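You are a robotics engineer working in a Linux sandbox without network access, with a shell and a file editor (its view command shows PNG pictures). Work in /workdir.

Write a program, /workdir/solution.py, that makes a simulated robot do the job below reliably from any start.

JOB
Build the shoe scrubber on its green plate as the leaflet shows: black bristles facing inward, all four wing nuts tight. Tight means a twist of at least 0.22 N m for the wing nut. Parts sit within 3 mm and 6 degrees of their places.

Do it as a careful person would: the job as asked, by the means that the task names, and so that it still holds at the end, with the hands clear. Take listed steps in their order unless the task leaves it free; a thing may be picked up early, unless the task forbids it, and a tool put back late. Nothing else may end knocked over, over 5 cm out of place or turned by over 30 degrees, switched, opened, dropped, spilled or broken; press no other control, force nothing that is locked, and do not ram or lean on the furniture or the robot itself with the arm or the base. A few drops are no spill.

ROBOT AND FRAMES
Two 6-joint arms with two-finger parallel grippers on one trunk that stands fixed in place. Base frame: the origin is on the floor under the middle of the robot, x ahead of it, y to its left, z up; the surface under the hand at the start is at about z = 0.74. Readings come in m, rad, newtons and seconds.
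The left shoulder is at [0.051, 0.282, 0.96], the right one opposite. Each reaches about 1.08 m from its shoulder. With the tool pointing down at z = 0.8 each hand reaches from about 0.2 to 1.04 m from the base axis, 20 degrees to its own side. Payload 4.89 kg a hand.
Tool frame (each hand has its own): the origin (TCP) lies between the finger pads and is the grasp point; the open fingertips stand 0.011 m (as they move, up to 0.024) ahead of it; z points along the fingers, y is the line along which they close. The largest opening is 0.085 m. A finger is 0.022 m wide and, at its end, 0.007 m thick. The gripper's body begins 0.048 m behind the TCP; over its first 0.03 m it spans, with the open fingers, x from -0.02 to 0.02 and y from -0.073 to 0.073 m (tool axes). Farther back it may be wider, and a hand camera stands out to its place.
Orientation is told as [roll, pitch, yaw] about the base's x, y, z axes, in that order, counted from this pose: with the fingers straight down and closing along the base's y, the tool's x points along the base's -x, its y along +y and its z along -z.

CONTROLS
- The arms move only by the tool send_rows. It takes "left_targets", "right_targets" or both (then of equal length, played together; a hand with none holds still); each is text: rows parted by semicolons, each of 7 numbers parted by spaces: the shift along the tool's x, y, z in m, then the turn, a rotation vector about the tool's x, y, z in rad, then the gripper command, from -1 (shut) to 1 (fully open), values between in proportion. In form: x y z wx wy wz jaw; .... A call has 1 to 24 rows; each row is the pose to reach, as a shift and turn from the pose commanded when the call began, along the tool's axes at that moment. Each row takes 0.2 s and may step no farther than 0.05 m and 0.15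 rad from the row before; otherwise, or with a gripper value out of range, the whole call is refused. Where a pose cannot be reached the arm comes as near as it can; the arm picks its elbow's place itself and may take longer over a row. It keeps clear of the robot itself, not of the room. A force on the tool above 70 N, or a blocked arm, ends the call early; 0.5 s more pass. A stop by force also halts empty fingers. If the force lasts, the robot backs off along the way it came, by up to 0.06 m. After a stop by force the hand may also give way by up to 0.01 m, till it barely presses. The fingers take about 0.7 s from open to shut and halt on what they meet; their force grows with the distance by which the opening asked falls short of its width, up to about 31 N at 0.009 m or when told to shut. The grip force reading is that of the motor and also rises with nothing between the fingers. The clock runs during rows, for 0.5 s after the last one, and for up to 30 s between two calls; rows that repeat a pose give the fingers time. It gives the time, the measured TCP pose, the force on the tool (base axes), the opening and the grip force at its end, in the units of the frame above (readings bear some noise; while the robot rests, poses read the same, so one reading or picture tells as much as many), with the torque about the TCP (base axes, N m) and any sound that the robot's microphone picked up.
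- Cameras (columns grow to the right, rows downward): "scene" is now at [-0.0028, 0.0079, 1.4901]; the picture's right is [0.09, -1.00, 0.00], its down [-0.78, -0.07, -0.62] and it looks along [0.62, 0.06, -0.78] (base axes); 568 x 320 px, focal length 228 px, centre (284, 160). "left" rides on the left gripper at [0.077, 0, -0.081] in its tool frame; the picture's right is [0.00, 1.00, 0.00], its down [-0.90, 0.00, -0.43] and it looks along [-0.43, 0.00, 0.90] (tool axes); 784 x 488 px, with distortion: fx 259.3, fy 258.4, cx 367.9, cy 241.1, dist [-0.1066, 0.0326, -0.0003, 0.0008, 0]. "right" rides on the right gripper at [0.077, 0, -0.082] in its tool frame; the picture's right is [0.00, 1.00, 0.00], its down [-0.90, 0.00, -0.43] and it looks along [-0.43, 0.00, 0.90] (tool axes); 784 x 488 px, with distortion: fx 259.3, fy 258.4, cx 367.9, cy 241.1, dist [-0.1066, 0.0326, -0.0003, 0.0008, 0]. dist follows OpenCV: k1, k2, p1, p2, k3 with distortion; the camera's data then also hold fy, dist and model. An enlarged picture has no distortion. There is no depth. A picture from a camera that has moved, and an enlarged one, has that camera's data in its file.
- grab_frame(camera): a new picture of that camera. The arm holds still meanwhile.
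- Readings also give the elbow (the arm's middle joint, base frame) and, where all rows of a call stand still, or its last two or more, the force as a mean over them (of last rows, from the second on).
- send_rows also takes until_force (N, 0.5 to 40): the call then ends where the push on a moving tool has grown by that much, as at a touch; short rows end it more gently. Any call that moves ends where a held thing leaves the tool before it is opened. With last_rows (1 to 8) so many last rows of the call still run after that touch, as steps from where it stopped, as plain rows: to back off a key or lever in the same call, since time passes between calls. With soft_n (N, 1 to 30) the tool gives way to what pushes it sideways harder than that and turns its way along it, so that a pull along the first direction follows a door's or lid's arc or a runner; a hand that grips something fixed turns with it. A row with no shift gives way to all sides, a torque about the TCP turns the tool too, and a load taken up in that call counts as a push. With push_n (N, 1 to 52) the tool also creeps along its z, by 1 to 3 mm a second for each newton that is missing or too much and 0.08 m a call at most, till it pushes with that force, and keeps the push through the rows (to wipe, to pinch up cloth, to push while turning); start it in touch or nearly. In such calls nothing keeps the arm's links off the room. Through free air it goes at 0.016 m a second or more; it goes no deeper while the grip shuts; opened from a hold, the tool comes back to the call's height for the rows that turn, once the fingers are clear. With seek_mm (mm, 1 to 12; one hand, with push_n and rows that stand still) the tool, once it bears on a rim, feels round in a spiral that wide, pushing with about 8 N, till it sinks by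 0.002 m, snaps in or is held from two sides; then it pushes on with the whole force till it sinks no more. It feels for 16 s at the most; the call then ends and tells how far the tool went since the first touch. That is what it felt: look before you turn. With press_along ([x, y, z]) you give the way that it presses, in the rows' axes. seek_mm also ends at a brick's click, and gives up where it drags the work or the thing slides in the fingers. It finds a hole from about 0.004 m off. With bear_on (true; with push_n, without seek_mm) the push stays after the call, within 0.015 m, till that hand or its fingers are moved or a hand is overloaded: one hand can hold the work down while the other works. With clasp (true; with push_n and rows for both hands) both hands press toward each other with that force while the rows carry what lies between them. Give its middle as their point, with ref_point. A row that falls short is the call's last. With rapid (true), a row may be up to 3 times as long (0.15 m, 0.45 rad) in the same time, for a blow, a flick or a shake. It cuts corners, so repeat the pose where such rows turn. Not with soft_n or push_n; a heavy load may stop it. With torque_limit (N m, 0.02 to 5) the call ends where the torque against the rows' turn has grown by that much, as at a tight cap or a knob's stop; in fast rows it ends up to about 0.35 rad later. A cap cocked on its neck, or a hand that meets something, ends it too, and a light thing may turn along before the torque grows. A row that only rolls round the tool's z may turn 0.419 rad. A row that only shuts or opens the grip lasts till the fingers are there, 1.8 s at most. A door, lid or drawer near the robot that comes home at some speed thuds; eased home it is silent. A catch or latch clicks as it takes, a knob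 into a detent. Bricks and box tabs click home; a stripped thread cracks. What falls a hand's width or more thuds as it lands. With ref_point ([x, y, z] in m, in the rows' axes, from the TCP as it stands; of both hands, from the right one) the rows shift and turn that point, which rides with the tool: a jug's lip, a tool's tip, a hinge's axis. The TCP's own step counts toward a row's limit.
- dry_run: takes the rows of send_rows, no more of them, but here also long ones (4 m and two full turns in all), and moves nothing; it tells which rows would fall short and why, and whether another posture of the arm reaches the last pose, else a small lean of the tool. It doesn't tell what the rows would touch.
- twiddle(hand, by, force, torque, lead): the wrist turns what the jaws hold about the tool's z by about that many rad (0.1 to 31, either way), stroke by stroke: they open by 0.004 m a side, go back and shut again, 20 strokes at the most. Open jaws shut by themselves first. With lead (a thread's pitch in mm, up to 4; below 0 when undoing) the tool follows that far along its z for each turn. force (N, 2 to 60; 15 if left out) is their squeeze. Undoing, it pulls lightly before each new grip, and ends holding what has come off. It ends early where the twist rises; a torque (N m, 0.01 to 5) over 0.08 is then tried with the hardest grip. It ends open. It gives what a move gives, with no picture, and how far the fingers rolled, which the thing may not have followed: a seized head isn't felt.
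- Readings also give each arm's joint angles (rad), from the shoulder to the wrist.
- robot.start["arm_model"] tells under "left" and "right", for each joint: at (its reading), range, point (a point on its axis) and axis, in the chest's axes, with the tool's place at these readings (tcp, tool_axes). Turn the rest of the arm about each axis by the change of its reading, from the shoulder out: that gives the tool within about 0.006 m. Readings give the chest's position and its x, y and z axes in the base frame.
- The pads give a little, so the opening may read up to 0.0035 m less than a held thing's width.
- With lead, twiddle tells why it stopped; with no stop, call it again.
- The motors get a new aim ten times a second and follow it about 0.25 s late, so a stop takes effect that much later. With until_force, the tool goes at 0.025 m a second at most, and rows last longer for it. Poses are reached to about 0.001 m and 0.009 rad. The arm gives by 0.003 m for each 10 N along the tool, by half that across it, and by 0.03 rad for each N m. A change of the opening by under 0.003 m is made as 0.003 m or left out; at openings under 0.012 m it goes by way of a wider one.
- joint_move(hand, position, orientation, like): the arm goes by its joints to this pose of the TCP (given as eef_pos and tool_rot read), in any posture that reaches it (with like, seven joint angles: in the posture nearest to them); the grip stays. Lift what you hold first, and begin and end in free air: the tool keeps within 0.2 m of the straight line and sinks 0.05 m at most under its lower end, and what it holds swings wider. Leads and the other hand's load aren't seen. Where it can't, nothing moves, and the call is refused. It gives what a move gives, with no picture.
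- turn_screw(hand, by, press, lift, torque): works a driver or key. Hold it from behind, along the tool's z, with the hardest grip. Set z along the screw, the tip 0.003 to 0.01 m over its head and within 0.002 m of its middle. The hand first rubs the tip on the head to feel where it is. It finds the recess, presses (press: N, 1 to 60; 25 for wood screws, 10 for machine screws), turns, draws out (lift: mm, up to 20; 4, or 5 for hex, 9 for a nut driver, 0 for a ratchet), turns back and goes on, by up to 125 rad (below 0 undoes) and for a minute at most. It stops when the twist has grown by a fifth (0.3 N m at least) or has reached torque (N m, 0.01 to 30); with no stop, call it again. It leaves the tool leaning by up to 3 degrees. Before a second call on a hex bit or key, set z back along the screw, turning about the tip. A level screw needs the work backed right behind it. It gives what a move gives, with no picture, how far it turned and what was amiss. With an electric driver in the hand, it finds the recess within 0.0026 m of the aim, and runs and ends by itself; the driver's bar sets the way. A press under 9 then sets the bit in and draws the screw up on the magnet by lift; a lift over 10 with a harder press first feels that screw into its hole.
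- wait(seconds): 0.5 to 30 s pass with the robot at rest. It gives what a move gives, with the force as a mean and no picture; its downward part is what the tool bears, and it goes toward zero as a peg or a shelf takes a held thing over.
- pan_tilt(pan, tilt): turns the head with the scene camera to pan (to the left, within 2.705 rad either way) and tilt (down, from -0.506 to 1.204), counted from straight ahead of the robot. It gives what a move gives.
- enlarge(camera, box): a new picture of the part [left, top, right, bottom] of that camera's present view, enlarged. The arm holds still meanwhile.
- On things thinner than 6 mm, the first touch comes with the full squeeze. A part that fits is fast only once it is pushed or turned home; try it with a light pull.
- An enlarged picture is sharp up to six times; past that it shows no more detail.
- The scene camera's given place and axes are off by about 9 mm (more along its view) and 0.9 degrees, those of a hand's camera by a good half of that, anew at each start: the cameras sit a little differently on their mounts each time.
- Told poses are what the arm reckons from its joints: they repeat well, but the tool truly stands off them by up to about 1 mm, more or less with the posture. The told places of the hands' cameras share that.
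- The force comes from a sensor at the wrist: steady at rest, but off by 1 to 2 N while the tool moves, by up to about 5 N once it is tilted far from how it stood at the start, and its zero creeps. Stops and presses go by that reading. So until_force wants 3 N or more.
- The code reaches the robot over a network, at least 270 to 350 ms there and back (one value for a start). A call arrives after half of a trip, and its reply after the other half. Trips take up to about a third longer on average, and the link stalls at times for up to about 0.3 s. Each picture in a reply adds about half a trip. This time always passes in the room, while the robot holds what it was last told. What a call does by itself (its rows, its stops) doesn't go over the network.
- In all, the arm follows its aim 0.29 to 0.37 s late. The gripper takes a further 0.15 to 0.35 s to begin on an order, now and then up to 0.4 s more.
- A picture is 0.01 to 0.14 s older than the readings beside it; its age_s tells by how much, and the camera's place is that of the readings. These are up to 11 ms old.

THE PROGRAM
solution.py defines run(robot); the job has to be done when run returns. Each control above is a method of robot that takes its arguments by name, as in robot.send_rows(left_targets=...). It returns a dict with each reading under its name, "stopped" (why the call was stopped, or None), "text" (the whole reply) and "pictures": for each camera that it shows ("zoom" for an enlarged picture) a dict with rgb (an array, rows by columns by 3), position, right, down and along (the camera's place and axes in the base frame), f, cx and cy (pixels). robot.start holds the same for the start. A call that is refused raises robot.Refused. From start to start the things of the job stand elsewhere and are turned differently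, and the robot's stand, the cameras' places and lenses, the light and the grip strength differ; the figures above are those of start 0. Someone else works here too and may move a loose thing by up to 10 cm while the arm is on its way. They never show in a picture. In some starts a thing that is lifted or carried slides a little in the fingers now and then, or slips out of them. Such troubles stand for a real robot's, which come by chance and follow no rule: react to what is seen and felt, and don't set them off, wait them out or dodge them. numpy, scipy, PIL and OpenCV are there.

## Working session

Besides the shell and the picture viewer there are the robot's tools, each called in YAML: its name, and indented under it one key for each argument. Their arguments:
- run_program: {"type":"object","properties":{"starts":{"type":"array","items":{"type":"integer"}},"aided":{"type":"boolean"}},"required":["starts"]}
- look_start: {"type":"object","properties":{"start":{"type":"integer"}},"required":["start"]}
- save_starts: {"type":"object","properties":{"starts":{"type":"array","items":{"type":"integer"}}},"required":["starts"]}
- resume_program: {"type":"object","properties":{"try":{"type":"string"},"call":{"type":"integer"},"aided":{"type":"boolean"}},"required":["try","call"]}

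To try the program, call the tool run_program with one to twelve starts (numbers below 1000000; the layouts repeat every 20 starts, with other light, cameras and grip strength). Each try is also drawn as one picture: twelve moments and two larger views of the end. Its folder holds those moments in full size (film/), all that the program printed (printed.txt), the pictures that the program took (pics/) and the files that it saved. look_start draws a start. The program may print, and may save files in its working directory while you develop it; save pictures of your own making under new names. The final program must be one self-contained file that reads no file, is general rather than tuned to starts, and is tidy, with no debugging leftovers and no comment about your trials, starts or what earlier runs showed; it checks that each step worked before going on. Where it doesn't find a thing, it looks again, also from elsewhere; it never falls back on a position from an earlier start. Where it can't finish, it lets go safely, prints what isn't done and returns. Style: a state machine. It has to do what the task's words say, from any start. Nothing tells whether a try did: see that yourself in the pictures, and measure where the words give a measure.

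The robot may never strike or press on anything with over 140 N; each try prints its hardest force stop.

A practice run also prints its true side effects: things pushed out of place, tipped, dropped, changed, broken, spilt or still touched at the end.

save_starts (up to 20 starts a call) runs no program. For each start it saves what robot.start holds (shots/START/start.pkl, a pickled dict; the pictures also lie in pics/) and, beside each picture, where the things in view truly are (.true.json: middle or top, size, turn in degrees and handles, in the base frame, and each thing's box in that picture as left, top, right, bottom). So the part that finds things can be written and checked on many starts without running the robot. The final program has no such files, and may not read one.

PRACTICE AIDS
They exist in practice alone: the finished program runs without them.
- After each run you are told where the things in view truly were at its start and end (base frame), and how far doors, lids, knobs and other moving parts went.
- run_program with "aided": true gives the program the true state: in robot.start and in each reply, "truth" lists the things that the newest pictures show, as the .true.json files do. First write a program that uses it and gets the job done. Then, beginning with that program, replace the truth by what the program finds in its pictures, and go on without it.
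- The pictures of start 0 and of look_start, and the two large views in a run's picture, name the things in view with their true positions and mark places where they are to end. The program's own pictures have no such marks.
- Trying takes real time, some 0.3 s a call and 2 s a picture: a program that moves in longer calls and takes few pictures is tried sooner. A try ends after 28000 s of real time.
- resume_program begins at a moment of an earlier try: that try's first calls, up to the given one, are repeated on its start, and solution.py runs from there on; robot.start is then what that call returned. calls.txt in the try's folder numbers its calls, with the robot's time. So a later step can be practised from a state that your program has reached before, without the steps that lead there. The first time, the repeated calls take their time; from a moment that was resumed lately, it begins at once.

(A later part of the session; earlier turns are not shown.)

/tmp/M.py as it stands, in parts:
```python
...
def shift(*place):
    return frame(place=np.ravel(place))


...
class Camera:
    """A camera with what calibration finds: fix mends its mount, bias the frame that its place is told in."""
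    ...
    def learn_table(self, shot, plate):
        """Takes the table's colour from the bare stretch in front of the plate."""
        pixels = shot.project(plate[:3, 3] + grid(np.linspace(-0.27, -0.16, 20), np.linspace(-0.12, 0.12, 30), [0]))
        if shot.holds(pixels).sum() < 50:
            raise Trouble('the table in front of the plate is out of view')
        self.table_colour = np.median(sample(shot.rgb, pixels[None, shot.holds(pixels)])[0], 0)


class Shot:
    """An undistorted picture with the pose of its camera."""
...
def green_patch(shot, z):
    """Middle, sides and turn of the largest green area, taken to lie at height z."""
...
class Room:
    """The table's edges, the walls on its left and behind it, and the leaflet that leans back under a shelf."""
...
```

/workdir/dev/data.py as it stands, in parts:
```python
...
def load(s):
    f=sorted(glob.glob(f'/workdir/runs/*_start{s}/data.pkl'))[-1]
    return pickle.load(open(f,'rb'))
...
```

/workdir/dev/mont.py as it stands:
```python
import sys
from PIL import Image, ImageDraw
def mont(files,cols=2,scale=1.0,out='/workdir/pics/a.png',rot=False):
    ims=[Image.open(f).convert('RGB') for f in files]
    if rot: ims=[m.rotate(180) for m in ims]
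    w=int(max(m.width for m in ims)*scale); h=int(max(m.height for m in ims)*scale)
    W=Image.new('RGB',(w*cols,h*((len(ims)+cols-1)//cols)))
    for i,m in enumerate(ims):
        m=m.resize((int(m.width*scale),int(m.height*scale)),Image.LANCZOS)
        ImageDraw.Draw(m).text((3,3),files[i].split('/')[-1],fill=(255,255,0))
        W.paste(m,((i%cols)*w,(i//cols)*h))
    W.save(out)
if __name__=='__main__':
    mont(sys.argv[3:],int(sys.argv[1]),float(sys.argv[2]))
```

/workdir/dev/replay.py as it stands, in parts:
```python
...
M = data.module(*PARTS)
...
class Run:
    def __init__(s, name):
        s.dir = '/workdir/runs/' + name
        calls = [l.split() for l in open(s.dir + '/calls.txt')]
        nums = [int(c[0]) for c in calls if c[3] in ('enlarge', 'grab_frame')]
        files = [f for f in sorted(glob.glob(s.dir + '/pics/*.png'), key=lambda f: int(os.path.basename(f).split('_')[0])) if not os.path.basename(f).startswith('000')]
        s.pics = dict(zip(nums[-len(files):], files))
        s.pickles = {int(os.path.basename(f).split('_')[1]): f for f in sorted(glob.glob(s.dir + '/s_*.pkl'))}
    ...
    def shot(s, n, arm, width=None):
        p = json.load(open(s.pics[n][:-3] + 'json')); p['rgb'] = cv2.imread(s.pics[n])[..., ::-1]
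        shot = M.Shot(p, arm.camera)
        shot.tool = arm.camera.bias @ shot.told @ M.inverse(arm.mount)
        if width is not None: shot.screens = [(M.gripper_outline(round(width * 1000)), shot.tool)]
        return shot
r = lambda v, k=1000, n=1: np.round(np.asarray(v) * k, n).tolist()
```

```bash
cd /workdir; show(){ n=$(grep -n "TROUBLE $2" runs/019_start$1/log.txt | head -1 | cut -d: -f1); a=$((n-$3)); [ $a -lt 1 ] && a=1; sed -n "$a,$((n+$4))p" runs/019_start$1/log.txt | cut -c1-175; }; echo == 15; show 15 "the wing nut is not home" 16 0; grep -A60 "TROUBLE the wing nut is not home" runs/019_start15/log.txt | grep -A28 "^inspect" | cut -c1-170 | head -34; echo == 17; show 17 "the wing nut did not meet" 14 14; echo == 21; show 21 "the other hand does not" 8 16; echo == 18; show 18 "the views" 8 6
```

```text
== 15
  jaws 50.0 50.0
    #542 l {'push_n': 4, 'torque_limit': 0.15} pos [570.2, 90.6, 848.2] F [-0.8, 0.4, 4.7] T [0.0, 0.15, 0.01] w 16.0 
  jaws 50.0 50.0
    #546 l {'push_n': 4, 'torque_limit': 0.15} pos [570.0, 89.9, 847.9] F [-4.8, 1.7, 4.2] T [-0.06, 0.14, 0.0] w 15.6 
  jaws 50.0 49.6
    #550 l {'push_n': 4, 'torque_limit': 0.15} pos [570.1, 90.5, 848.7] F [-1.0, 0.2, 3.9] T [0.09, 0.1, 0.02] w 15.6 
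  jaws 50.0 49.6
    #554 l {'push_n': 4, 'torque_limit': 0.15} pos [569.6, 90.2, 849.0] F [-1.6, 1.1, -1.0] T [-0.02, -0.24, -0.14] w 14.8 row 8 (left hand): the torque grew by the amount ask
  jaws 50.0 50.4
    #568 l {'push_n': 4, 'torque_limit': 0.15} pos [569.7, 90.5, 850.2] F [-0.2, 0.6, -0.3] T [0.01, -0.04, -0.26] w 15.6 row 2 (left hand): the torque grew by the amount aske
  jaws 50.0 49.6
verify #573 t=1396 cpu=128
  jaws 85.2 85.2
  settle wing nut q 0.66 moved [0.6, -0.9, -0.4] at [571.0, 89.0, 832.0] tilt 13 err [-0.8, 0.3, -0.9] true tilt 0
  settle wing nut q 0.64 moved [0.6, -0.7, -0.4] at [572.0, 90.0, 832.0] tilt 13 err [-0.4, 0.7, -0.9] true tilt 0
  settle wing nut q 0.72 moved [0.5, -1.3, 0.6] at [572.0, 89.0, 833.0] tilt 13 err [-0.5, 0.1, 0.0] true tilt 0
  TROUBLE the wing nut is not home
inspect #599 t=1449 cpu=133
  examine wing nut q 0.94 moved 1.2 at [572.0, 88.0, 833.0] tilt 0 err [-0.4, -0.6, -0.5] true tilt 0
  plan wing nut [572.0, 88.0, 833.0] price 8.1 left  tool z [-0.0, -0.0, -1.0] lean 0
pick #604 t=1465 cpu=134
  jaws 85.2 85.2
  settle wing nut q 0.93 moved [0.3, 0.1, 0.0] at [572.0, 88.0, 833.0] tilt 0 err [-0.1, -0.6, -0.4] true tilt 0
  jaws 35.4 34.8
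  feel from [0.6, -0.2, -49.6, -2.1, -5.9, -4.8] to [0.4, -0.2, 0.2, 2.9, -0.8, 3.2] False [-0.9, 0.1, -0.8]
  jaws 0 16.0
tighten #610 t=1481 cpu=135
  jaws 50.0 50.0
    #614 l {'push_n': 4, 'torque_limit': 0.15} pos [572.2, 88.6, 849.2] F [-1.0, 0.3, -0.7] T [-0.05, -0.2, -0.15] w 14.8 row 3 (left hand): the torque grew by the amount
  jaws 50.0 49.6
verify #618 t=1496 cpu=135
  jaws 85.2 85.2
  settle wing nut q 0.95 moved [-1.6, 0.1, 0.6] at [571.0, 88.0, 833.0] tilt 0 err [-1.0, -0.9, 0.3] true tilt 0
choose #621 t=1502 cpu=135
  plan wing nut [545.0, -194.0, 749.0] price inf
  plan wing nut [571.0, -289.0, 757.0] price inf
  TROUBLE no wing nut is in reach
recover #621 t=1502 cpu=137
  feel from [0.0, -0.1, 30.0, 0.8, 0.7, -0.6] to [0.4, 0.4, 0.1, 0.8, 0.7, -0.6] False [-1.1, 0.7, -1.8]
  feel from [0.3, 0.2, 0.1, 0.5, 0.4, -0.4] to [0.3, 0.2, 0.3, 0.5, 0.4, -0.4] False [-1.1, 0.8, -1.7]
  feel from [-0.1, 0.5, -0.2, -0.0, -1.2, -1.8] to [-0.3, 0.4, -0.2, -0.0, 0.8, -1.8] False [-0.2, 1.1, 0.6]
choose #624 t=1509 cpu=137
survey #624 t=1509 cpu=137
  plate share 0.78 moved [-1.8] [-0.4, 0.2, 0.0] at [662.0, 1.0, 788.0] tilt 0 err [0.7, -0.6, -1.2] true tilt 0
  room {'right': -602.0, 'left': 614.0, 'front': 290.0, 'back': 1074.0, 'foot': 870.0, 'leaflet': [-234.0, 206.0]}
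    plate at [662.0, 1.0, 788.0] tilt 0 err [0.7, -0.6, -1.2] true tilt 0
== 17
  examine wing nut q 0.96 moved 2.4 at [442.0, -76.0, 749.0] tilt 90 err [0.1, 0.3, 0.6] true tilt 90
  plan wing nut [442.0, -76.0, 749.0] price 30.6 right spare tool z [-0.48, 0.52, -0.71] lean 0
pick #406 t=983 cpu=118
  jaws 85.2 85.3
  feel from [43.3, -0.3, -43.3, -4.5, -7.4, 2.5] to [0.1, -0.3, -0.2, 0.3, 0.6, 6.7] False [-1.5, -0.3, -2.7]
  settle wing nut q 0.99 moved [0.3, -0.2, 0.0] at [442.0, -76.0, 749.0] tilt 90 err [0.4, 0.1, 0.6] true tilt 90
  jaws 52.6 52.5
  feel from [36.0, -0.5, -35.2, -2.2, -1.5, 9.2] to [-0.1, 0.3, -0.5, 4.2, -1.5, 2.9] False [-1.6, -0.5, -2.4]
  jaws 0 38.7
  feel from [-11.0, 0.1, 10.6, 0.2, 1.9, -0.7] to [-0.1, 0.2, -0.5, 0.2, 1.9, -0.7] False [-1.9, -0.6, -3.8]
carry #414 t=1008 cpu=119
set_down #414 t=1008 cpu=119
  held True share 0.99 off [0.8, 0.5, 0.0, 1.5, 56.5, -0.9] w 38.7 at [371.0, 108.0, 873.0] tilt 3 err [0.9, -0.1, -0.6] true tilt 1
  feel from [-93.7, 0.3, -83.4, 2.2, -3.1, 1.5] to [-15.4, 0.6, -14.0, 2.2, -3.1, 1.5] True [1.5, -0.9, 0.1]
  TROUBLE the wing nut did not meet the table
recover #419 t=1025 cpu=119
  feel from [-0.2, 0.2, -0.0, 1.8, 2.4, -0.0] to [-0.1, 0.5, 0.2, 1.8, 0.4, -2.0] False [1.1, -2.1, 0.8]
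  feel from [85.4, -0.2, 75.8, -0.0, 0.0, -0.0] to [0.2, -0.2, 0.4, -0.0, 0.0, -0.0] False [1.9, -0.8, -0.9]
carry #421 t=1032 cpu=119
set_down #421 t=1032 cpu=119
  held True share 0.99 off [1.1, -0.2, -0.6, -11.1, 68.3, 6.4] w 38.7 at [352.0, 47.0, 874.0] tilt 1 err [0.1, 0.2, -0.0] true tilt 3
  feel from [-94.9, -1.5, -82.6, -2.2, 5.5, -5.8] to [-9.9, 0.4, -7.9, 3.3, -1.3, 0.9] True [2.4, -0.2, 2.1]
  jaws 58.6 58.8
choose #427 t=1048 cpu=119
survey #427 t=1048 cpu=119
  jaws 85.2 84.8
  plate share 0.76 moved [2.6] [0.7, 0.2, -0.0] at [623.0, 155.0, 788.0] tilt 0 err [1.1, -0.3, -1.3] true tilt 0
  room {'right': -454.0, 'left': 766.0, 'front': 238.0, 'back': 1034.0, 'foot': 818.0, 'leaflet': [-94.0, 346.0]}
    plate at [623.0, 155.0, 788.0] tilt 0 err [1.1, -0.3, -1.3] true tilt 0
== 21
  feel from [-0.6, -0.1, -50.5, 6.0, -0.0, 2.0] to [0.1, -0.2, -0.5, -3.0, -0.0, 2.0] False [0.7, -0.1, 0.8]
  jaws 0 4.0
  feel from [0.0, -4.0, 14.2, -1.1, -0.9, -0.8] to [0.1, -0.2, 0.1, -2.1, -2.6, 1.9] False [0.5, -0.7, -1.7]
carry #179 t=436 cpu=89
hand_over #179 t=436 cpu=89
  held True share 0.90 off [-0.5, 0.4, 0.1, 3.1, -42.0, -12.8] w 4.0 at [360.0, 17.0, 921.0] tilt 45 err [1.4, 1.4, -1.4] true tilt 45
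  jaws 85.2 84.8
  settle scraper bar q 0.40 moved [-0.7, -0.1, -0.2] at [360.0, 17.0, 921.0] tilt 45 err [0.8, 1.2, -1.4] true tilt 45
  TROUBLE the other hand does not see the scraper bar
recover #185 t=453 cpu=89
  feel from [0.0, 0.3, 30.1, -0.4, -0.4, -0.5] to [0.2, -0.1, -0.2, -0.4, -0.4, -0.5] False [1.1, 1.1, -1.1]
  feel from [0.1, -0.1, -0.1, -0.3, -0.2, -0.3] to [0.2, -0.1, 0.0, -0.3, -0.2, -0.3] False [1.1, 1.2, -1.0]
  feel from [0.3, -0.1, 0.2, -2.0, 1.5, 3.2] to [0.0, -0.1, 0.5, 1.0, -2.0, -0.3] False [0.4, -1.5, -0.8]
carry #188 t=459 cpu=89
set_down #188 t=459 cpu=89
  held True share 0.98 off [0.3, 0.1, 0.1, -26.3, -16.8, -1.0] w 4.0 at [360.0, -55.0, 870.0] tilt 107 err [-0.1, -0.4, -1.9] true tilt 105
  feel from [2.1, 28.8, -121.9, -4.1, -1.5, -0.2] to [-0.2, 2.7, -11.5, -3.1, -1.5, -0.2] True [0.7, -0.5, -1.4]
  jaws 24.0 23.9
choose #196 t=487 cpu=89
survey #196 t=487 cpu=89
  jaws 85.2 85.1
  plate share 0.88 moved [-3.8] [-0.2, -0.8, 0.0] at [610.0, 5.0, 788.0] tilt 0 err [0.4, -1.4, -1.2] true tilt 0
  room {'right': -602.0, 'left': 614.0, 'front': 230.0, 'back': 1034.0, 'foot': 818.0, 'leaflet': [-206.0, 238.0]}
    plate at [610.0, 5.0, 788.0] tilt 0 err [0.4, -1.4, -1.2] true tilt 0
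    tray at [642.0, -271.0, 750.0] tilt 0
== 18
locate #0 t=0 cpu=1
calibrate #4 t=7 cpu=1
  jaws 0 0.0
  TROUBLE the views of the plate do not agree
recover #6 t=10 cpu=1
locate #6 t=10 cpu=1
calibrate #10 t=14 cpu=1
  jaws 0 0.0
  jaws 85.2 85.3
  seam 2.35
```

```bash
cd /workdir; grep -n "held" runs/019_start*/log.txt | grep "w 1[456]\." | cut -c1-170 | cut -d/ -f2- ; cd dev; cat > t15.py <<'E'
from replay import *
import glob
for s in (8, 11, 13, 15, 16, 17, 18, 20, 21):
    d = '/workdir/runs/019_start%d/pics/' % s
    for f in sorted(glob.glob(d + '*_scene.png'))[1:]:
        p = json.load(open(f[:-3] + 'json')); p['rgb'] = cv2.imread(f)[..., ::-1]
        class R: start = {'pictures': {'scene': p}}
        cam = M.Camera(R, 'scene'); shot = M.Shot(p, cam)
        patch = M.green_patch(shot, M.TABLE + 0.01); plate = M.shift(*patch[0], M.TABLE)
        cam.learn_table(shot, plate)
        room = M.Room.__new__(M.Room)
        try: room.__init__([shot], plate); e = ''
        except M.Trouble as t: e = 'TROUBLE'
        print(s, f[-13:], r(patch[0], 1000, 0), {k: r(v, 1000, 0) for k, v in vars(room).items()}, e)
        if s in (13, 18):
            m = shot.masks; im = np.uint8(shot.rgb[..., ::-1]); v = im // 2
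            v[m['table'] > 0] = (255, 0, 0); v[m['paper'] > 0] = (0, 255, 255)
            cv2.imwrite('/workdir/pics/r%d_%s.png' % (s, f[-13:-10]), np.hstack([im, v]))
E
python t15.py; python mont.py 1 1.3 $(ls ../pics/r13_*.png | head -1) $(ls ../pics/r18_*.png | head -1)
```

```text
019_start11/log.txt:589:  held True share 0.96 off [0.6, -0.5, 0.4, -1.7, 5.6, 7.9] w 16.0 at [665.0, -94.0, 874.0] tilt 0 err [-1.7, 1.3, 0.1] true tilt 0
019_start11/log.txt:594:  held True share 0.95 off [0.4, -0.5, 0.3, -4.8, 59.6, 9.6] w 16.0 at [665.0, -92.0, 874.0] tilt 3 err [-2.0, 0.5, -0.1] true tilt 3
019_start11/log.txt:599:  held True share 0.97 off [0.6, -0.4, 0.3, -0.2, 83.3, 17.7] w 16.0 at [665.0, -93.0, 874.0] tilt 1 err [-1.1, 1.5, 0.7] true tilt 1
019_start11/log.txt:672:  held True share 0.96 off [0.9, -0.2, -0.2, 9.6, 1.1, -4.1] w 16.0 at [661.0, 73.0, 874.0] tilt 1 err [-0.9, 0.2, -0.0] true tilt 1
019_start11/log.txt:677:  held True share 0.97 off [0.7, -0.0, -0.3, 15.0, 12.7, -10.2] w 16.0 at [662.0, 73.0, 874.0] tilt 1 err [-1.8, 0.2, 0.1] true tilt 1
019_start11/log.txt:682:  held True share 0.95 off [0.5, 0.1, -0.4, 11.4, 35.9, -8.9] w 16.0 at [662.0, 73.0, 874.0] tilt 1 err [-1.2, 0.8, -0.3] true tilt 2
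019_start11/log.txt:756:  held True share 0.92 off [2.0, -0.8, -0.0, -13.8, -11.4, -6.5] w 16.0 at [853.0, -92.0, 874.0] tilt 1 err [-1.4, 1.0, -0.4] true tilt 0
019_start13/log.txt:386:  held True share 0.98 off [0.8, -0.3, 0.5, -1.2, 23.5, 0.9] w 16.0 at [620.0, 50.0, 874.0] tilt 1 err [-0.8, -0.6, -0.1] true tilt 0
019_start13/log.txt:460:  held True share 0.99 off [-0.8, 0.2, 0.1, -7.3, 1.7, 3.7] w 16.0 at [783.0, 238.0, 873.0] tilt 0 err [0.4, -1.5, -0.1] true tilt 1
019_start13/log.txt:534:  held True share 0.98 off [0.7, -0.1, 0.3, 5.6, 15.8, 0.6] w 16.0 at [617.0, 235.0, 874.0] tilt 1 err [-0.8, -0.7, 0.7] true tilt 1
019_start13/log.txt:539:  held True share 0.98 off [0.6, 0.3, 0.2, 0.5, 35.2, 7.5] w 16.0 at [617.0, 235.0, 873.0] tilt 1 err [-1.1, -0.7, 0.2] true tilt 1
019_start15/log.txt:369:  held True share 0.95 off [-0.3, -0.3, -0.1, -10.7, 5.3, -1.9] w 16.0 at [584.0, -97.0, 874.0] tilt 0 err [0.1, -2.1, -0.7] true tilt 1
019_start15/log.txt:443:  held True share 0.96 off [1.4, -0.4, -0.5, -2.8, 3.3, -5.6] w 16.0 at [571.0, 88.0, 873.0] tilt 0 err [-0.9, 0.2, 0.3] true tilt 1
019_start15/log.txt:448:  held True share 0.96 off [1.5, -0.0, -0.6, 2.4, 68.4, -5.1] w 16.0 at [573.0, 88.0, 874.0] tilt 4 err [-0.4, 0.2, -0.1] true tilt 4
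019_start15/log.txt:453:  held True share 0.94 off [1.5, -0.1, -0.7, -1.3, 125.9, -2.7] w 16.0 at [572.0, 88.0, 874.0] tilt 3 err [-1.1, -0.2, 0.1] true tilt 4
019_start16/log.txt:501:  held True share 0.75 off [0.5, 0.6, -0.0, 25.8, -13.9, 0.2] w 16.0 at [515.0, -37.0, 873.0] tilt 2 err [1.1, -2.9, -0.9] true tilt 0
019_start16/log.txt:506:  held True share 0.76 off [0.4, 0.8, -0.0, 26.6, -19.7, 3.4] w 16.0 at [514.0, -36.0, 874.0] tilt 0 err [0.3, -3.8, -1.2] true tilt 3
019_start16/log.txt:511:  held True share 0.74 off [0.4, 0.8, -0.0, 34.9, -33.5, 5.9] w 16.0 at [514.0, -37.0, 874.0] tilt 1 err [1.1, -3.8, -0.5] true tilt 7
019_start16/log.txt:516:  held True share 0.72 off [0.6, 0.9, -0.0, 29.9, -9.6, 6.3] w 16.0 at [515.0, -36.0, 874.0] tilt 1 err [0.7, -4.1, -1.7] true tilt 13
019_start16/log.txt:591:  held True share 0.96 off [1.7, 0.3, -0.7, -0.7, 16.6, 0.6] w 16.0 at [523.0, 149.0, 873.0] tilt 1 err [-0.1, -1.1, 0.1] true tilt 0
019_start16/log.txt:596:  held True share 0.98 off [1.9, 0.4, -0.8, -11.8, 30.5, 10.1] w 16.0 at [523.0, 150.0, 874.0] tilt 1 err [-0.0, -1.4, 0.0] true tilt 1
019_start16/log.txt:601:  held True share 0.99 off [1.9, 0.3, -0.9, -13.8, 53.9, 13.5] w 16.0 at [523.0, 150.0, 873.0] tilt 1 err [-0.9, -1.1, 0.5] true tilt 1
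019_start17/log.txt:453:  held True share 0.98 off [-0.1, 0.7, 0.4, 4.0, 3.1, 0.8] w 16.1 at [540.0, 248.0, 874.0] tilt 0 err [0.3, -0.2, -0.2] true tilt 1
019_start17/log.txt:684:  held True share 0.99 off [0.2, 0.2, -0.3, -8.7, 0.9, 4.7] w 16.1 at [707.0, 248.0, 872.0] tilt 1 err [0.0, -1.1, 0.4] true tilt 0
019_start17/log.txt:689:  held True share 0.99 off [-0.2, -0.0, -0.3, -0.0, 39.7, -3.3] w 16.1 at [706.0, 247.0, 874.0] tilt 3 err [-0.1, -0.6, -0.1] true tilt 3
019_start17/log.txt:694:  held True share 0.99 off [-0.0, 0.1, -0.3, 2.7, 77.6, -3.6] w 16.1 at [706.0, 248.0, 874.0] tilt 2 err [-0.3, -0.5, 0.1] true tilt 2
019_start18/log.txt:434:  held True share 0.98 off [-0.3, 1.0, -0.1, -6.6, 1.5, -0.8] w 16.1 at [677.0, -149.0, 874.0] tilt 1 err [0.9, -2.0, 0.5] true tilt 0
019_start18/log.txt:508:  held True share 0.99 off [0.8, 0.6, 0.2, -1.8, 14.5, -1.8] w 16.1 at [496.0, -104.0, 874.0] tilt 1 err [1.0, -1.6, -0.4] true tilt 0
019_start20/log.txt:399:  held True share 0.95 off [0.9, 1.3, -0.0, 13.4, -8.5, 2.7] w 16.1 at [532.0, 206.0, 873.0] tilt 1 err [-0.9, -0.2, -0.7] true tilt 0
019_start20/log.txt:474:  held True share 0.99 off [1.0, 0.1, -0.5, 3.0, 0.1, -0.6] w 16.1 at [698.0, 203.0, 873.0] tilt 0 err [-0.4, 0.8, -0.7] true tilt 0
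019_start20/log.txt:547:  held True share 0.98 off [-0.1, 0.2, -0.1, 8.4, -3.0, -4.3] w 16.1 at [526.0, 22.0, 874.0] tilt 1 err [0.1, 0.3, -1.0] true tilt 1
019_start20/log.txt:552:  held True share 0.98 off [-0.0, 0.3, -0.1, 10.5, 11.8, -7.4] w 16.1 at [526.0, 22.0, 873.0] tilt 1 err [0.1, -0.2, -0.7] true tilt 1
019_start21/log.txt:421:  held True share 0.99 off [1.6, 0.6, -0.6, 4.2, -10.2, 0.8] w 16.0 at [690.0, -91.0, 873.0] tilt 1 err [-0.3, -0.6, -0.5] true tilt 0
019_start21/log.txt:496:  held True share 0.99 off [0.7, 0.7, -0.7, 1.0, -10.0, 5.0] w 16.0 at [529.0, 100.0, 874.0] tilt 1 err [0.6, -0.6, 0.1] true tilt 1
019_start21/log.txt:569:  held True share 0.98 off [0.5, 0.1, -0.0, -3.3, -2.2, 2.7] w 16.0 at [695.0, 96.0, 874.0] tilt 0 err [-0.1, 0.4, -0.6] true tilt 0
019_start8/log.txt:493:  held True share 0.95 off [0.1, -0.2, -0.2, 1.1, -6.6, -2.7] w 16.1 at [566.0, 86.0, 874.0] tilt 0 err [-0.2, -0.7, -0.3] true tilt 1
019_start8/log.txt:498:  held True share 0.93 off [0.1, -0.1, -0.3, 3.9, 13.0, 11.7] w 16.1 at [566.0, 88.0, 874.0] tilt 1 err [0.2, -0.3, -0.8] true tilt 1
019_start8/log.txt:503:  held True share 0.93 off [0.1, -0.2, -0.3, 4.3, 22.1, 16.3] w 16.1 at [566.0, 88.0, 874.0] tilt 1 err [0.0, -0.4, -0.3] true tilt 2
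019_start8/log.txt:508:  held True share 0.93 off [-0.2, -0.1, -0.4, 7.4, 16.6, 29.7] w 16.1 at [566.0, 87.0, 874.0] tilt 1 err [0.1, -0.6, -1.2] true tilt 1
019_start8/log.txt:513:  held True share 0.92 off [-0.4, 0.1, -0.4, 10.2, 25.2, 31.8] w 16.1 at [567.0, 88.0, 874.0] tilt 1 err [0.0, -0.3, -0.9] true tilt 1
019_start8/log.txt:590:  held True share 0.98 off [0.1, 0.2, 2.2, -3.8, 4.2, 5.8] w 16.1 at [586.0, -97.0, 870.0] tilt 0 err [1.4, -2.2, -0.5] true tilt 0
8 005_scene.png [693.0, 15.0] {'right': -610.0, 'left': 638.0, 'front': 302.0, 'back': 1146.0, 'foot': 918.0, 'leaflet': [-186.0, 266.0]} 
11 005_scene.png [761.0, -6.0] {'right': -602.0, 'left': 622.0, 'front': 330.0, 'back': 1134.0, 'foot': 938.0, 'leaflet': [-214.0, 234.0]} 
13 005_scene.png [679.0, 143.0] {'right': 10.0, 'left': 754.0, 'front': 262.0, 'back': 1050.0, 'foot': 854.0, 'leaflet': [-58.0, 390.0]} TROUBLE
13 009_scene.png [678.0, 144.0] {'right': -450.0, 'left': 754.0, 'front': 258.0, 'back': 1058.0, 'foot': 850.0, 'leaflet': [-62.0, 390.0]} 
15 005_scene.png [647.0, 5.0] {'right': -582.0, 'left': 606.0, 'front': 274.0, 'back': 1062.0, 'foot': 854.0, 'leaflet': [-222.0, 198.0]} 
16 005_scene.png [591.0, 50.0] {'right': -542.0, 'left': 650.0, 'front': 182.0, 'back': 966.0, 'foot': 758.0, 'leaflet': [-162.0, 266.0]} 
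17 005_scene.png [606.0, 156.0] {'right': -450.0, 'left': 754.0, 'front': 218.0, 'back': 1018.0, 'foot': 802.0, 'leaflet': [-94.0, 350.0]} 
18 005_scene.png [603.0, -58.0] {'right': -654.0, 'left': 150.0, 'front': 206.0, 'back': 970.0, 'foot': 778.0, 'leaflet': [-278.0, 162.0]} 
18 012_scene.png [604.0, -57.0] {'right': -654.0, 'left': 538.0, 'front': 214.0, 'back': 974.0, 'foot': 774.0, 'leaflet': [-278.0, 158.0]} 
20 005_scene.png [629.0, 100.0] {'right': -518.0, 'left': 706.0, 'front': 246.0, 'back': 1058.0, 'foot': 842.0, 'leaflet': [-118.0, 326.0]} 
21 005_scene.png [597.0, 4.0] {'right': -606.0, 'left': 618.0, 'front': 218.0, 'back': 1022.0, 'foot': 810.0, 'leaflet': [-206.0, 234.0]} 
```

View /workdir/pics/a.png

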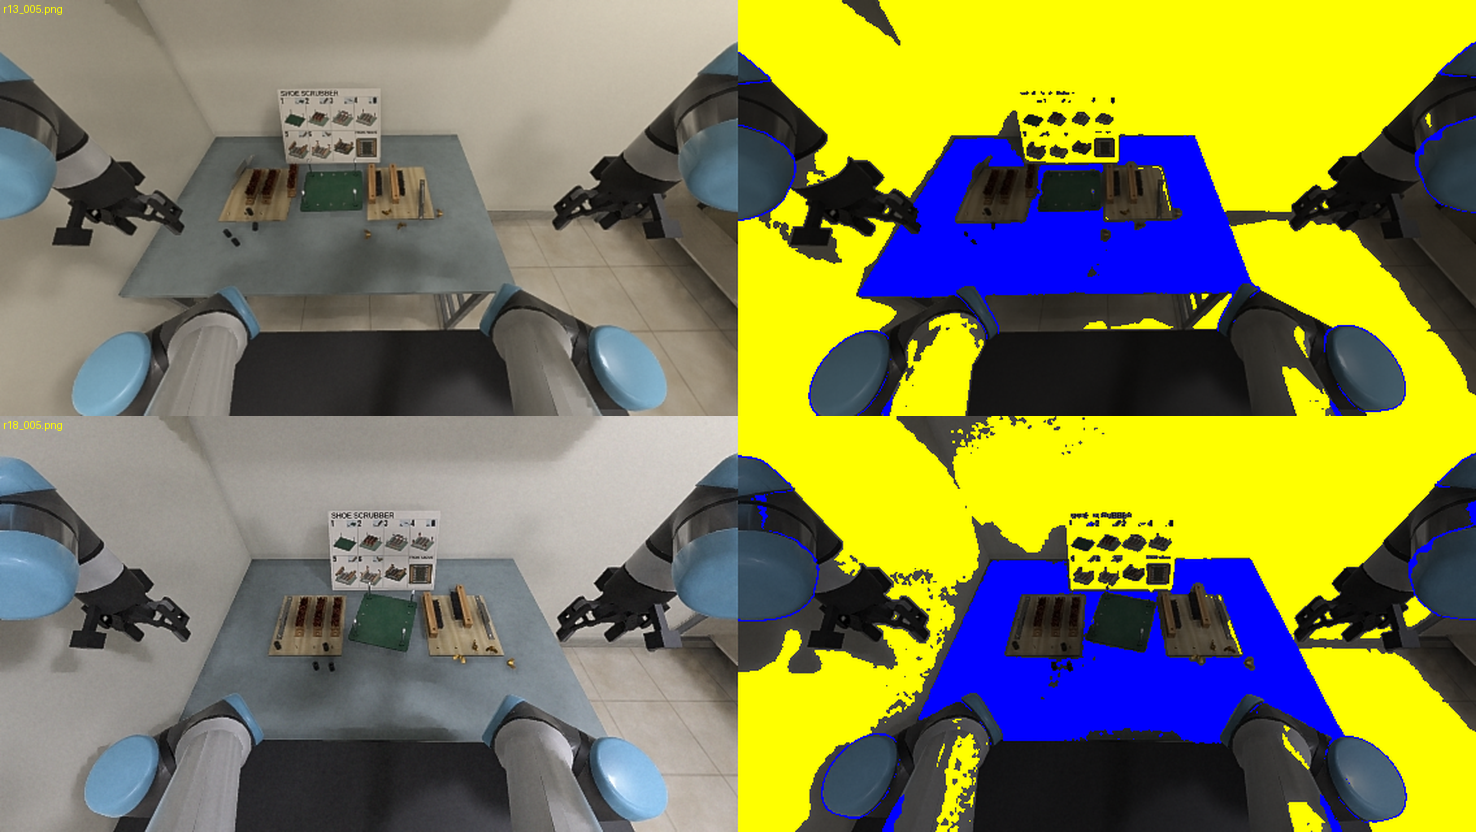

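```bash
cd /workdir; for a in "8 491 516" "16 499 520" "16 589 604" "11 587 602" "17 682 697" "15 441 462"; do set -- $a; echo == $1; sed -n "$2,$3p" runs/019_start$1/log.txt | cut -c1-150 | awk '/plate share/{c++; if(c%2==1)next} {print}' | sed 's/true tilt/tt/'; done
```

```text
== 8
carry #533 t=1300 cpu=136
insert #533 t=1300 cpu=136
  held True share 0.95 off [0.1, -0.2, -0.2, 1.1, -6.6, -2.7] w 16.1 at [566.0, 86.0, 874.0] tilt 0 err [-0.2, -0.7, -0.3] tt 1
  plate share 0.73 moved [-0.0] [-0.2, 0.3, -0.0] at [659.0, 4.0, 788.0] tilt 0 err [0.9, -0.5, -1.3] tt 0
  feel from [0.6, -0.8, -44.6, -2.9, -2.6, -3.1] to [-0.0, -0.1, -17.3, -2.9, -2.6, -3.1] True [-0.5, -0.9, -0.8]
  feel from [-0.1, -0.1, 27.8, -0.0, 0.0, 0.0] to [0.2, 0.0, -0.5, 2.0, 5.0, 7.0] False [-0.4, -0.4, 0.0]
  held True share 0.93 off [0.1, -0.1, -0.3, 3.9, 13.0, 11.7] w 16.1 at [566.0, 88.0, 874.0] tilt 1 err [0.2, -0.3, -0.8] tt 1
  plate share 0.76 moved [0.0] [-0.3, 0.2, -0.0] at [659.0, 4.0, 788.0] tilt 0 err [0.6, -0.5, -1.2] tt 0
  feel from [-1.0, 0.1, -45.6, 3.8, 1.1, -2.0] to [-0.7, 0.2, -17.5, 3.8, 2.1, -2.0] True [0.0, -0.7, -0.5]
  feel from [0.3, 0.0, 27.5, 0.0, -0.0, 0.0] to [0.3, -0.3, -0.2, 0.0, -1.0, 0.0] False [-0.2, -0.8, -0.7]
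  held True share 0.93 off [0.1, -0.2, -0.3, 4.3, 22.1, 16.3] w 16.1 at [566.0, 88.0, 874.0] tilt 1 err [0.0, -0.4, -0.3] tt 2
  plate share 0.74 moved [0.0] [-0.3, 0.1, -0.0] at [659.0, 4.0, 788.0] tilt 0 err [0.6, -0.7, -1.2] tt 0
  feel from [-0.8, 0.4, -44.7, -0.8, -1.9, 3.6] to [-0.7, 0.5, -17.7, -0.8, -1.9, 3.6] True [-0.8, 0.1, -0.3]
  feel from [0.7, -0.1, 27.3, 0.0, -0.0, 0.0] to [0.4, -0.3, -0.2, 0.0, -0.0, 0.0] False [-0.6, -0.7, -0.7]
  held True share 0.93 off [-0.2, -0.1, -0.4, 7.4, 16.6, 29.7] w 16.1 at [566.0, 87.0, 874.0] tilt 1 err [0.1, -0.6, -1.2] tt 1
  plate share 0.74 moved [-0.0] [-0.2, 0.2, -0.0] at [659.0, 4.0, 788.0] tilt 0 err [0.8, -0.7, -1.2] tt 0
  feel from [-0.7, 0.3, -45.2, -2.8, 2.7, -1.2] to [0.2, 0.0, -17.7, -2.8, 2.7, -1.2] True [-0.6, -0.9, -0.2]
  feel from [0.4, -0.3, 27.3, -0.0, -0.0, 0.0] to [0.1, 0.1, -0.5, -0.0, -0.0, 0.0] False [-0.4, -0.7, -0.3]
  held True share 0.92 off [-0.4, 0.1, -0.4, 10.2, 25.2, 31.8] w 16.1 at [567.0, 88.0, 874.0] tilt 1 err [0.0, -0.3, -0.9] tt 1
  plate share 0.79 moved [0.0] [-0.3, 0.2, -0.0] at [659.0, 4.0, 788.0] tilt 0 err [1.1, -0.5, -1.2] tt 0
  feel from [-1.2, 0.8, -45.0, 4.9, 1.3, 0.7] to [-0.3, -0.2, -15.0, 6.9, 1.3, 0.7] True [-1.8, -1.1, -0.3]
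== 16
carry #538 t=1263 cpu=126
insert #538 t=1263 cpu=126
  held True share 0.75 off [0.5, 0.6, -0.0, 25.8, -13.9, 0.2] w 16.0 at [515.0, -37.0, 873.0] tilt 2 err [1.1, -2.9, -0.9] tt 0
  plate share 0.91 moved [-0.0] [-0.4, 0.1, 0.0] at [602.0, 53.0, 788.0] tilt 0 err [-0.3, -0.3, -1.1] tt 0
  feel from [0.7, 1.5, -45.3, 2.8, -7.0, 4.4] to [0.8, 0.3, -19.1, -0.3, -0.1, 5.6] True [0.4, 0.1, 0.1]
  feel from [-0.4, -0.7, 25.8, -0.0, 0.0, -0.0] to [-0.2, 0.1, -0.2, -0.0, 0.0, -0.0] False [1.0, 0.4, 0.4]
  held True share 0.76 off [0.4, 0.8, -0.0, 26.6, -19.7, 3.4] w 16.0 at [514.0, -36.0, 874.0] tilt 0 err [0.3, -3.8, -1.2] tt 3
  plate share 0.84 moved [-0.0] [-0.2, 0.1, -0.0] at [602.0, 53.0, 788.0] tilt 0 err [-0.1, -0.4, -1.1] tt 0
  feel from [1.1, 1.2, -44.8, 0.6, -5.6, -0.5] to [0.6, 0.3, -18.1, 4.6, 3.4, -0.3] True [0.6, -0.3, 0.7]
  feel from [-0.6, -0.6, 26.7, -0.0, -0.0, 0.0] to [-0.1, 0.0, -0.7, -2.0, -0.0, -0.0] False [0.3, -0.2, -0.8]
  held True share 0.74 off [0.4, 0.8, -0.0, 34.9, -33.5, 5.9] w 16.0 at [514.0, -37.0, 874.0] tilt 1 err [1.1, -3.8, -0.5] tt 7
  plate share 0.87 moved [-0.0] [-0.3, 0.0, 0.0] at [602.0, 53.0, 788.0] tilt 0 err [0.0, -0.3, -1.1] tt 0
  feel from [1.9, 1.8, -45.0, -5.0, -3.4, 1.2] to [1.2, 0.5, -17.1, -0.0, 3.6, 1.5] True [-0.2, 0.1, 0.6]
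  feel from [-1.0, -1.0, 27.4, 0.0, -0.0, -0.0] to [-0.9, 0.1, -0.5, -2.0, 1.0, 0.0] False [0.6, 0.1, -0.4]
  held True share 0.72 off [0.6, 0.9, -0.0, 29.9, -9.6, 6.3] w 16.0 at [515.0, -36.0, 874.0] tilt 1 err [0.7, -4.1, -1.7] tt 13
  plate share 0.72 moved [-0.0] [-0.2, 0.1, -0.0] at [602.0, 53.0, 788.0] tilt 0 err [0.1, -0.2, -1.2] tt 0
  feel from [0.1, 1.2, -45.2, 0.0, 0.7, -5.1] to [0.0, 1.4, -15.9, -1.0, 1.7, -5.1] True [4.5, -0.3, -1.4]
  feel from [0.0, 1.4, -15.9, -1.0, 1.7, -5.1] to [-0.0, 1.5, -9.6, -3.1, -1.6, 4.8] True [2.7, -2.9, -1.4]
== 16
carry #669 t=1589 cpu=133
insert #669 t=1589 cpu=133
  held True share 0.96 off [1.7, 0.3, -0.7, -0.7, 16.6, 0.6] w 16.0 at [523.0, 149.0, 873.0] tilt 1 err [-0.1, -1.1, 0.1] tt 0
  plate share 0.71 moved [0.0] [-0.2, -0.2, -0.0] at [601.0, 53.0, 788.0] tilt 0 err [-0.5, -0.1, -1.2] tt 0
  feel from [-0.8, 0.5, -44.4, 1.2, -1.4, -3.7] to [-0.1, -0.2, -18.4, 3.2, -1.4, -3.7] True [1.2, -0.2, 0.3]
  feel from [0.5, 0.1, 26.6, -0.0, 0.0, -0.0] to [-0.3, -0.6, -0.4, -0.0, 0.0, -0.0] False [0.5, -0.4, 0.2]
  held True share 0.98 off [1.9, 0.4, -0.8, -11.8, 30.5, 10.1] w 16.0 at [523.0, 150.0, 874.0] tilt 1 err [-0.0, -1.4, 0.0] tt 1
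  plate share 0.84 moved [0.0] [-0.2, -0.2, -0.0] at [601.0, 53.0, 788.0] tilt 0 err [-0.6, -0.2, -1.2] tt 0
  feel from [-1.3, -0.4, -44.8, -2.7, 2.5, 7.0] to [-0.9, -0.3, -18.4, -3.0, 2.5, -1.0] True [0.7, -0.1, 0.1]
  feel from [0.7, 0.2, 26.5, -0.0, 0.0, 0.0] to [0.1, 0.3, 0.4, -2.0, 0.0, -0.0] False [0.6, -0.2, 0.3]
  held True share 0.99 off [1.9, 0.3, -0.9, -13.8, 53.9, 13.5] w 16.0 at [523.0, 150.0, 873.0] tilt 1 err [-0.9, -1.1, 0.5] tt 1
  plate share 0.85 moved [0.0] [-0.2, -0.3, -0.0] at [601.0, 53.0, 788.0] tilt 0 err [-0.6, -0.2, -1.1] tt 0
  feel from [-2.5, -1.0, -45.1, 3.9, -4.2, 2.5] to [-0.9, 0.0, -11.5, 3.9, -4.2, 2.5] True [0.9, 0.0, 2.6]
== 11
carry #599 t=1397 cpu=140
insert #599 t=1397 cpu=140
  held True share 0.96 off [0.6, -0.5, 0.4, -1.7, 5.6, 7.9] w 16.0 at [665.0, -94.0, 874.0] tilt 0 err [-1.7, 1.3, 0.1] tt 0
  plate share 0.82 moved [-0.0] [-0.3, -0.0, -0.0] at [756.0, -8.0, 788.0] tilt 0 err [-0.8, 1.4, -1.3] tt 0
  feel from [-0.2, -0.2, -45.4, 5.3, 3.6, 1.3] to [0.0, 0.2, -18.9, 0.3, -3.4, 1.3] True [0.7, 0.1, -0.6]
  feel from [0.2, 0.1, 26.1, -0.0, 0.0, -0.0] to [0.2, -0.1, 0.0, -0.0, 0.0, -0.0] False [1.6, 0.0, -0.9]
  held True share 0.95 off [0.4, -0.5, 0.3, -4.8, 59.6, 9.6] w 16.0 at [665.0, -92.0, 874.0] tilt 3 err [-2.0, 0.5, -0.1] tt 3
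  plate share 0.85 moved [-0.0] [-0.4, -0.1, -0.0] at [756.0, -8.0, 788.0] tilt 0 err [-0.8, 1.4, -1.3] tt 0
  feel from [-2.7, -0.3, -45.2, 1.5, 3.6, -5.4] to [-1.1, -0.2, -18.7, 1.5, 5.6, -6.4] True [0.6, -0.1, -0.3]
  feel from [1.4, 0.2, 26.3, -0.0, 0.0, -0.0] to [-0.2, -0.1, -0.1, -0.0, 0.0, -0.0] False [1.4, 0.3, -0.5]
  held True share 0.97 off [0.6, -0.4, 0.3, -0.2, 83.3, 17.7] w 16.0 at [665.0, -93.0, 874.0] tilt 1 err [-1.1, 1.5, 0.7] tt 1
  plate share 0.81 moved [-0.0] [-0.2, -0.1, -0.0] at [756.0, -8.0, 788.0] tilt 0 err [-0.7, 1.5, -1.2] tt 0
  feel from [-3.8, 0.5, -44.8, -4.8, -1.7, 2.1] to [-1.2, 0.1, -11.8, -2.8, -1.7, 2.1] True [1.3, -0.1, 0.5]
== 17
carry #687 t=1733 cpu=149
insert #687 t=1733 cpu=149
  held True share 0.99 off [0.2, 0.2, -0.3, -8.7, 0.9, 4.7] w 16.1 at [707.0, 248.0, 872.0] tilt 1 err [0.0, -1.1, 0.4] tt 0
  plate share 0.93 moved [-0.0] [-0.0, -0.3, 0.0] at [623.0, 154.0, 788.0] tilt 0 err [1.0, -0.8, -1.4] tt 0
  feel from [0.1, 0.2, -45.1, -3.7, 2.9, -1.6] to [0.0, -0.4, -18.8, -3.7, 2.9, -1.6] True [0.4, -1.8, 0.0]
  feel from [-0.1, 0.1, 26.4, -0.0, -0.0, 0.0] to [0.2, 0.3, -0.3, -0.0, -0.0, 0.0] False [0.1, -1.3, -0.5]
  held True share 0.99 off [-0.2, -0.0, -0.3, -0.0, 39.7, -3.3] w 16.1 at [706.0, 247.0, 874.0] tilt 3 err [-0.1, -0.6, -0.1] tt 3
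  plate share 0.92 moved [-0.0] [0.1, -0.3, 0.0] at [623.0, 154.0, 788.0] tilt 0 err [0.9, -0.8, -1.4] tt 0
  feel from [-1.5, -0.2, -45.2, 3.2, -6.3, 3.9] to [-0.8, -0.0, -19.0, 3.2, -6.3, 3.9] True [0.5, -1.3, -0.1]
  feel from [1.2, 0.1, 26.3, 0.0, 0.0, -0.0] to [0.2, -0.2, 0.5, 0.0, 7.0, -0.0] False [0.7, -1.1, 0.1]
  held True share 0.99 off [-0.0, 0.1, -0.3, 2.7, 77.6, -3.6] w 16.1 at [706.0, 248.0, 874.0] tilt 2 err [-0.3, -0.5, 0.1] tt 2
  plate share 0.89 moved [-0.0] [0.1, -0.2, 0.0] at [623.0, 154.0, 788.0] tilt 0 err [1.1, -0.9, -1.4] tt 0
  feel from [-3.6, 0.3, -45.5, 0.5, 4.6, -4.5] to [-1.2, 0.2, -12.3, 0.5, 4.6, -4.5] True [0.1, -0.9, 1.9]
== 15
carry #485 t=1189 cpu=128
insert #485 t=1189 cpu=128
  held True share 0.96 off [1.4, -0.4, -0.5, -2.8, 3.3, -5.6] w 16.0 at [571.0, 88.0, 873.0] tilt 0 err [-0.9, 0.2, 0.3] tt 1
  plate share 0.67 moved [0.0] [-0.0, 0.1, -0.0] at [662.0, 1.0, 788.0] tilt 0 err [1.2, -0.6, -1.1] tt 0
  feel from [-0.1, 0.4, -44.5, -2.8, 3.3, -3.8] to [-0.0, 0.7, -18.5, 6.2, -0.7, -4.8] True [-1.5, 0.9, -1.1]
  feel from [0.1, 0.2, 26.5, 0.0, 0.0, 0.0] to [0.4, -0.2, -0.4, 0.0, 0.0, 0.0] False [-1.0, 0.4, -1.3]
  held True share 0.96 off [1.5, -0.0, -0.6, 2.4, 68.4, -5.1] w 16.0 at [573.0, 88.0, 874.0] tilt 4 err [-0.4, 0.2, -0.1] tt 4
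  plate share 0.69 moved [0.0] [-0.3, 0.2, -0.0] at [662.0, 2.0, 788.0] tilt 0 err [0.9, -0.2, -1.2] tt 0
  feel from [-3.2, -0.2, -45.3, 0.6, 0.4, -0.7] to [-1.3, -0.2, -18.6, 0.6, 0.4, -0.7] True [-0.8, 0.2, -1.0]
  feel from [1.8, -0.1, 26.2, 0.0, -0.0, 0.0] to [0.1, -0.3, -0.3, 0.0, -0.0, 0.0] False [-0.8, 0.5, -0.7]
  held True share 0.94 off [1.5, -0.1, -0.7, -1.3, 125.9, -2.7] w 16.0 at [572.0, 88.0, 874.0] tilt 3 err [-1.1, -0.2, 0.1] tt 4
  plate share 0.74 moved [-0.0] [-0.1, 0.2, -0.0] at [662.0, 2.0, 788.0] tilt 0 err [1.0, -0.1, -1.3] tt 0
  feel from [-5.5, 0.7, -44.9, -2.7, -3.1, 3.2] to [-1.6, 0.4, -11.4, -2.7, -3.1, 3.2] True [-1.3, 0.3, -1.3]
tighten #505 t=1221 cpu=128
    #506 l {'push_n': 4, 'torque_limit': 0.15} pos [569.6, 89.2, 856.6] F [-4.1, 0.3, 3.2] T [-0.05, 0.1, 0.02] w 16.4 
  jaws 50.0 50.4
    #510 l {'push_n': 4, 'torque_limit': 0.15} pos [570.0, 90.2, 854.2] F [-1.6, 3.8, 4.0] T [0.02, -0.04, 0.02] w 16.8 
  jaws 50.0 50.4
    #514 l {'push_n': 4, 'torque_limit': 0.15} pos [570.1, 90.0, 852.3] F [-1.5, 3.6, 3.5] T [0.02, 0.13, 0.01] w 16.8 
```

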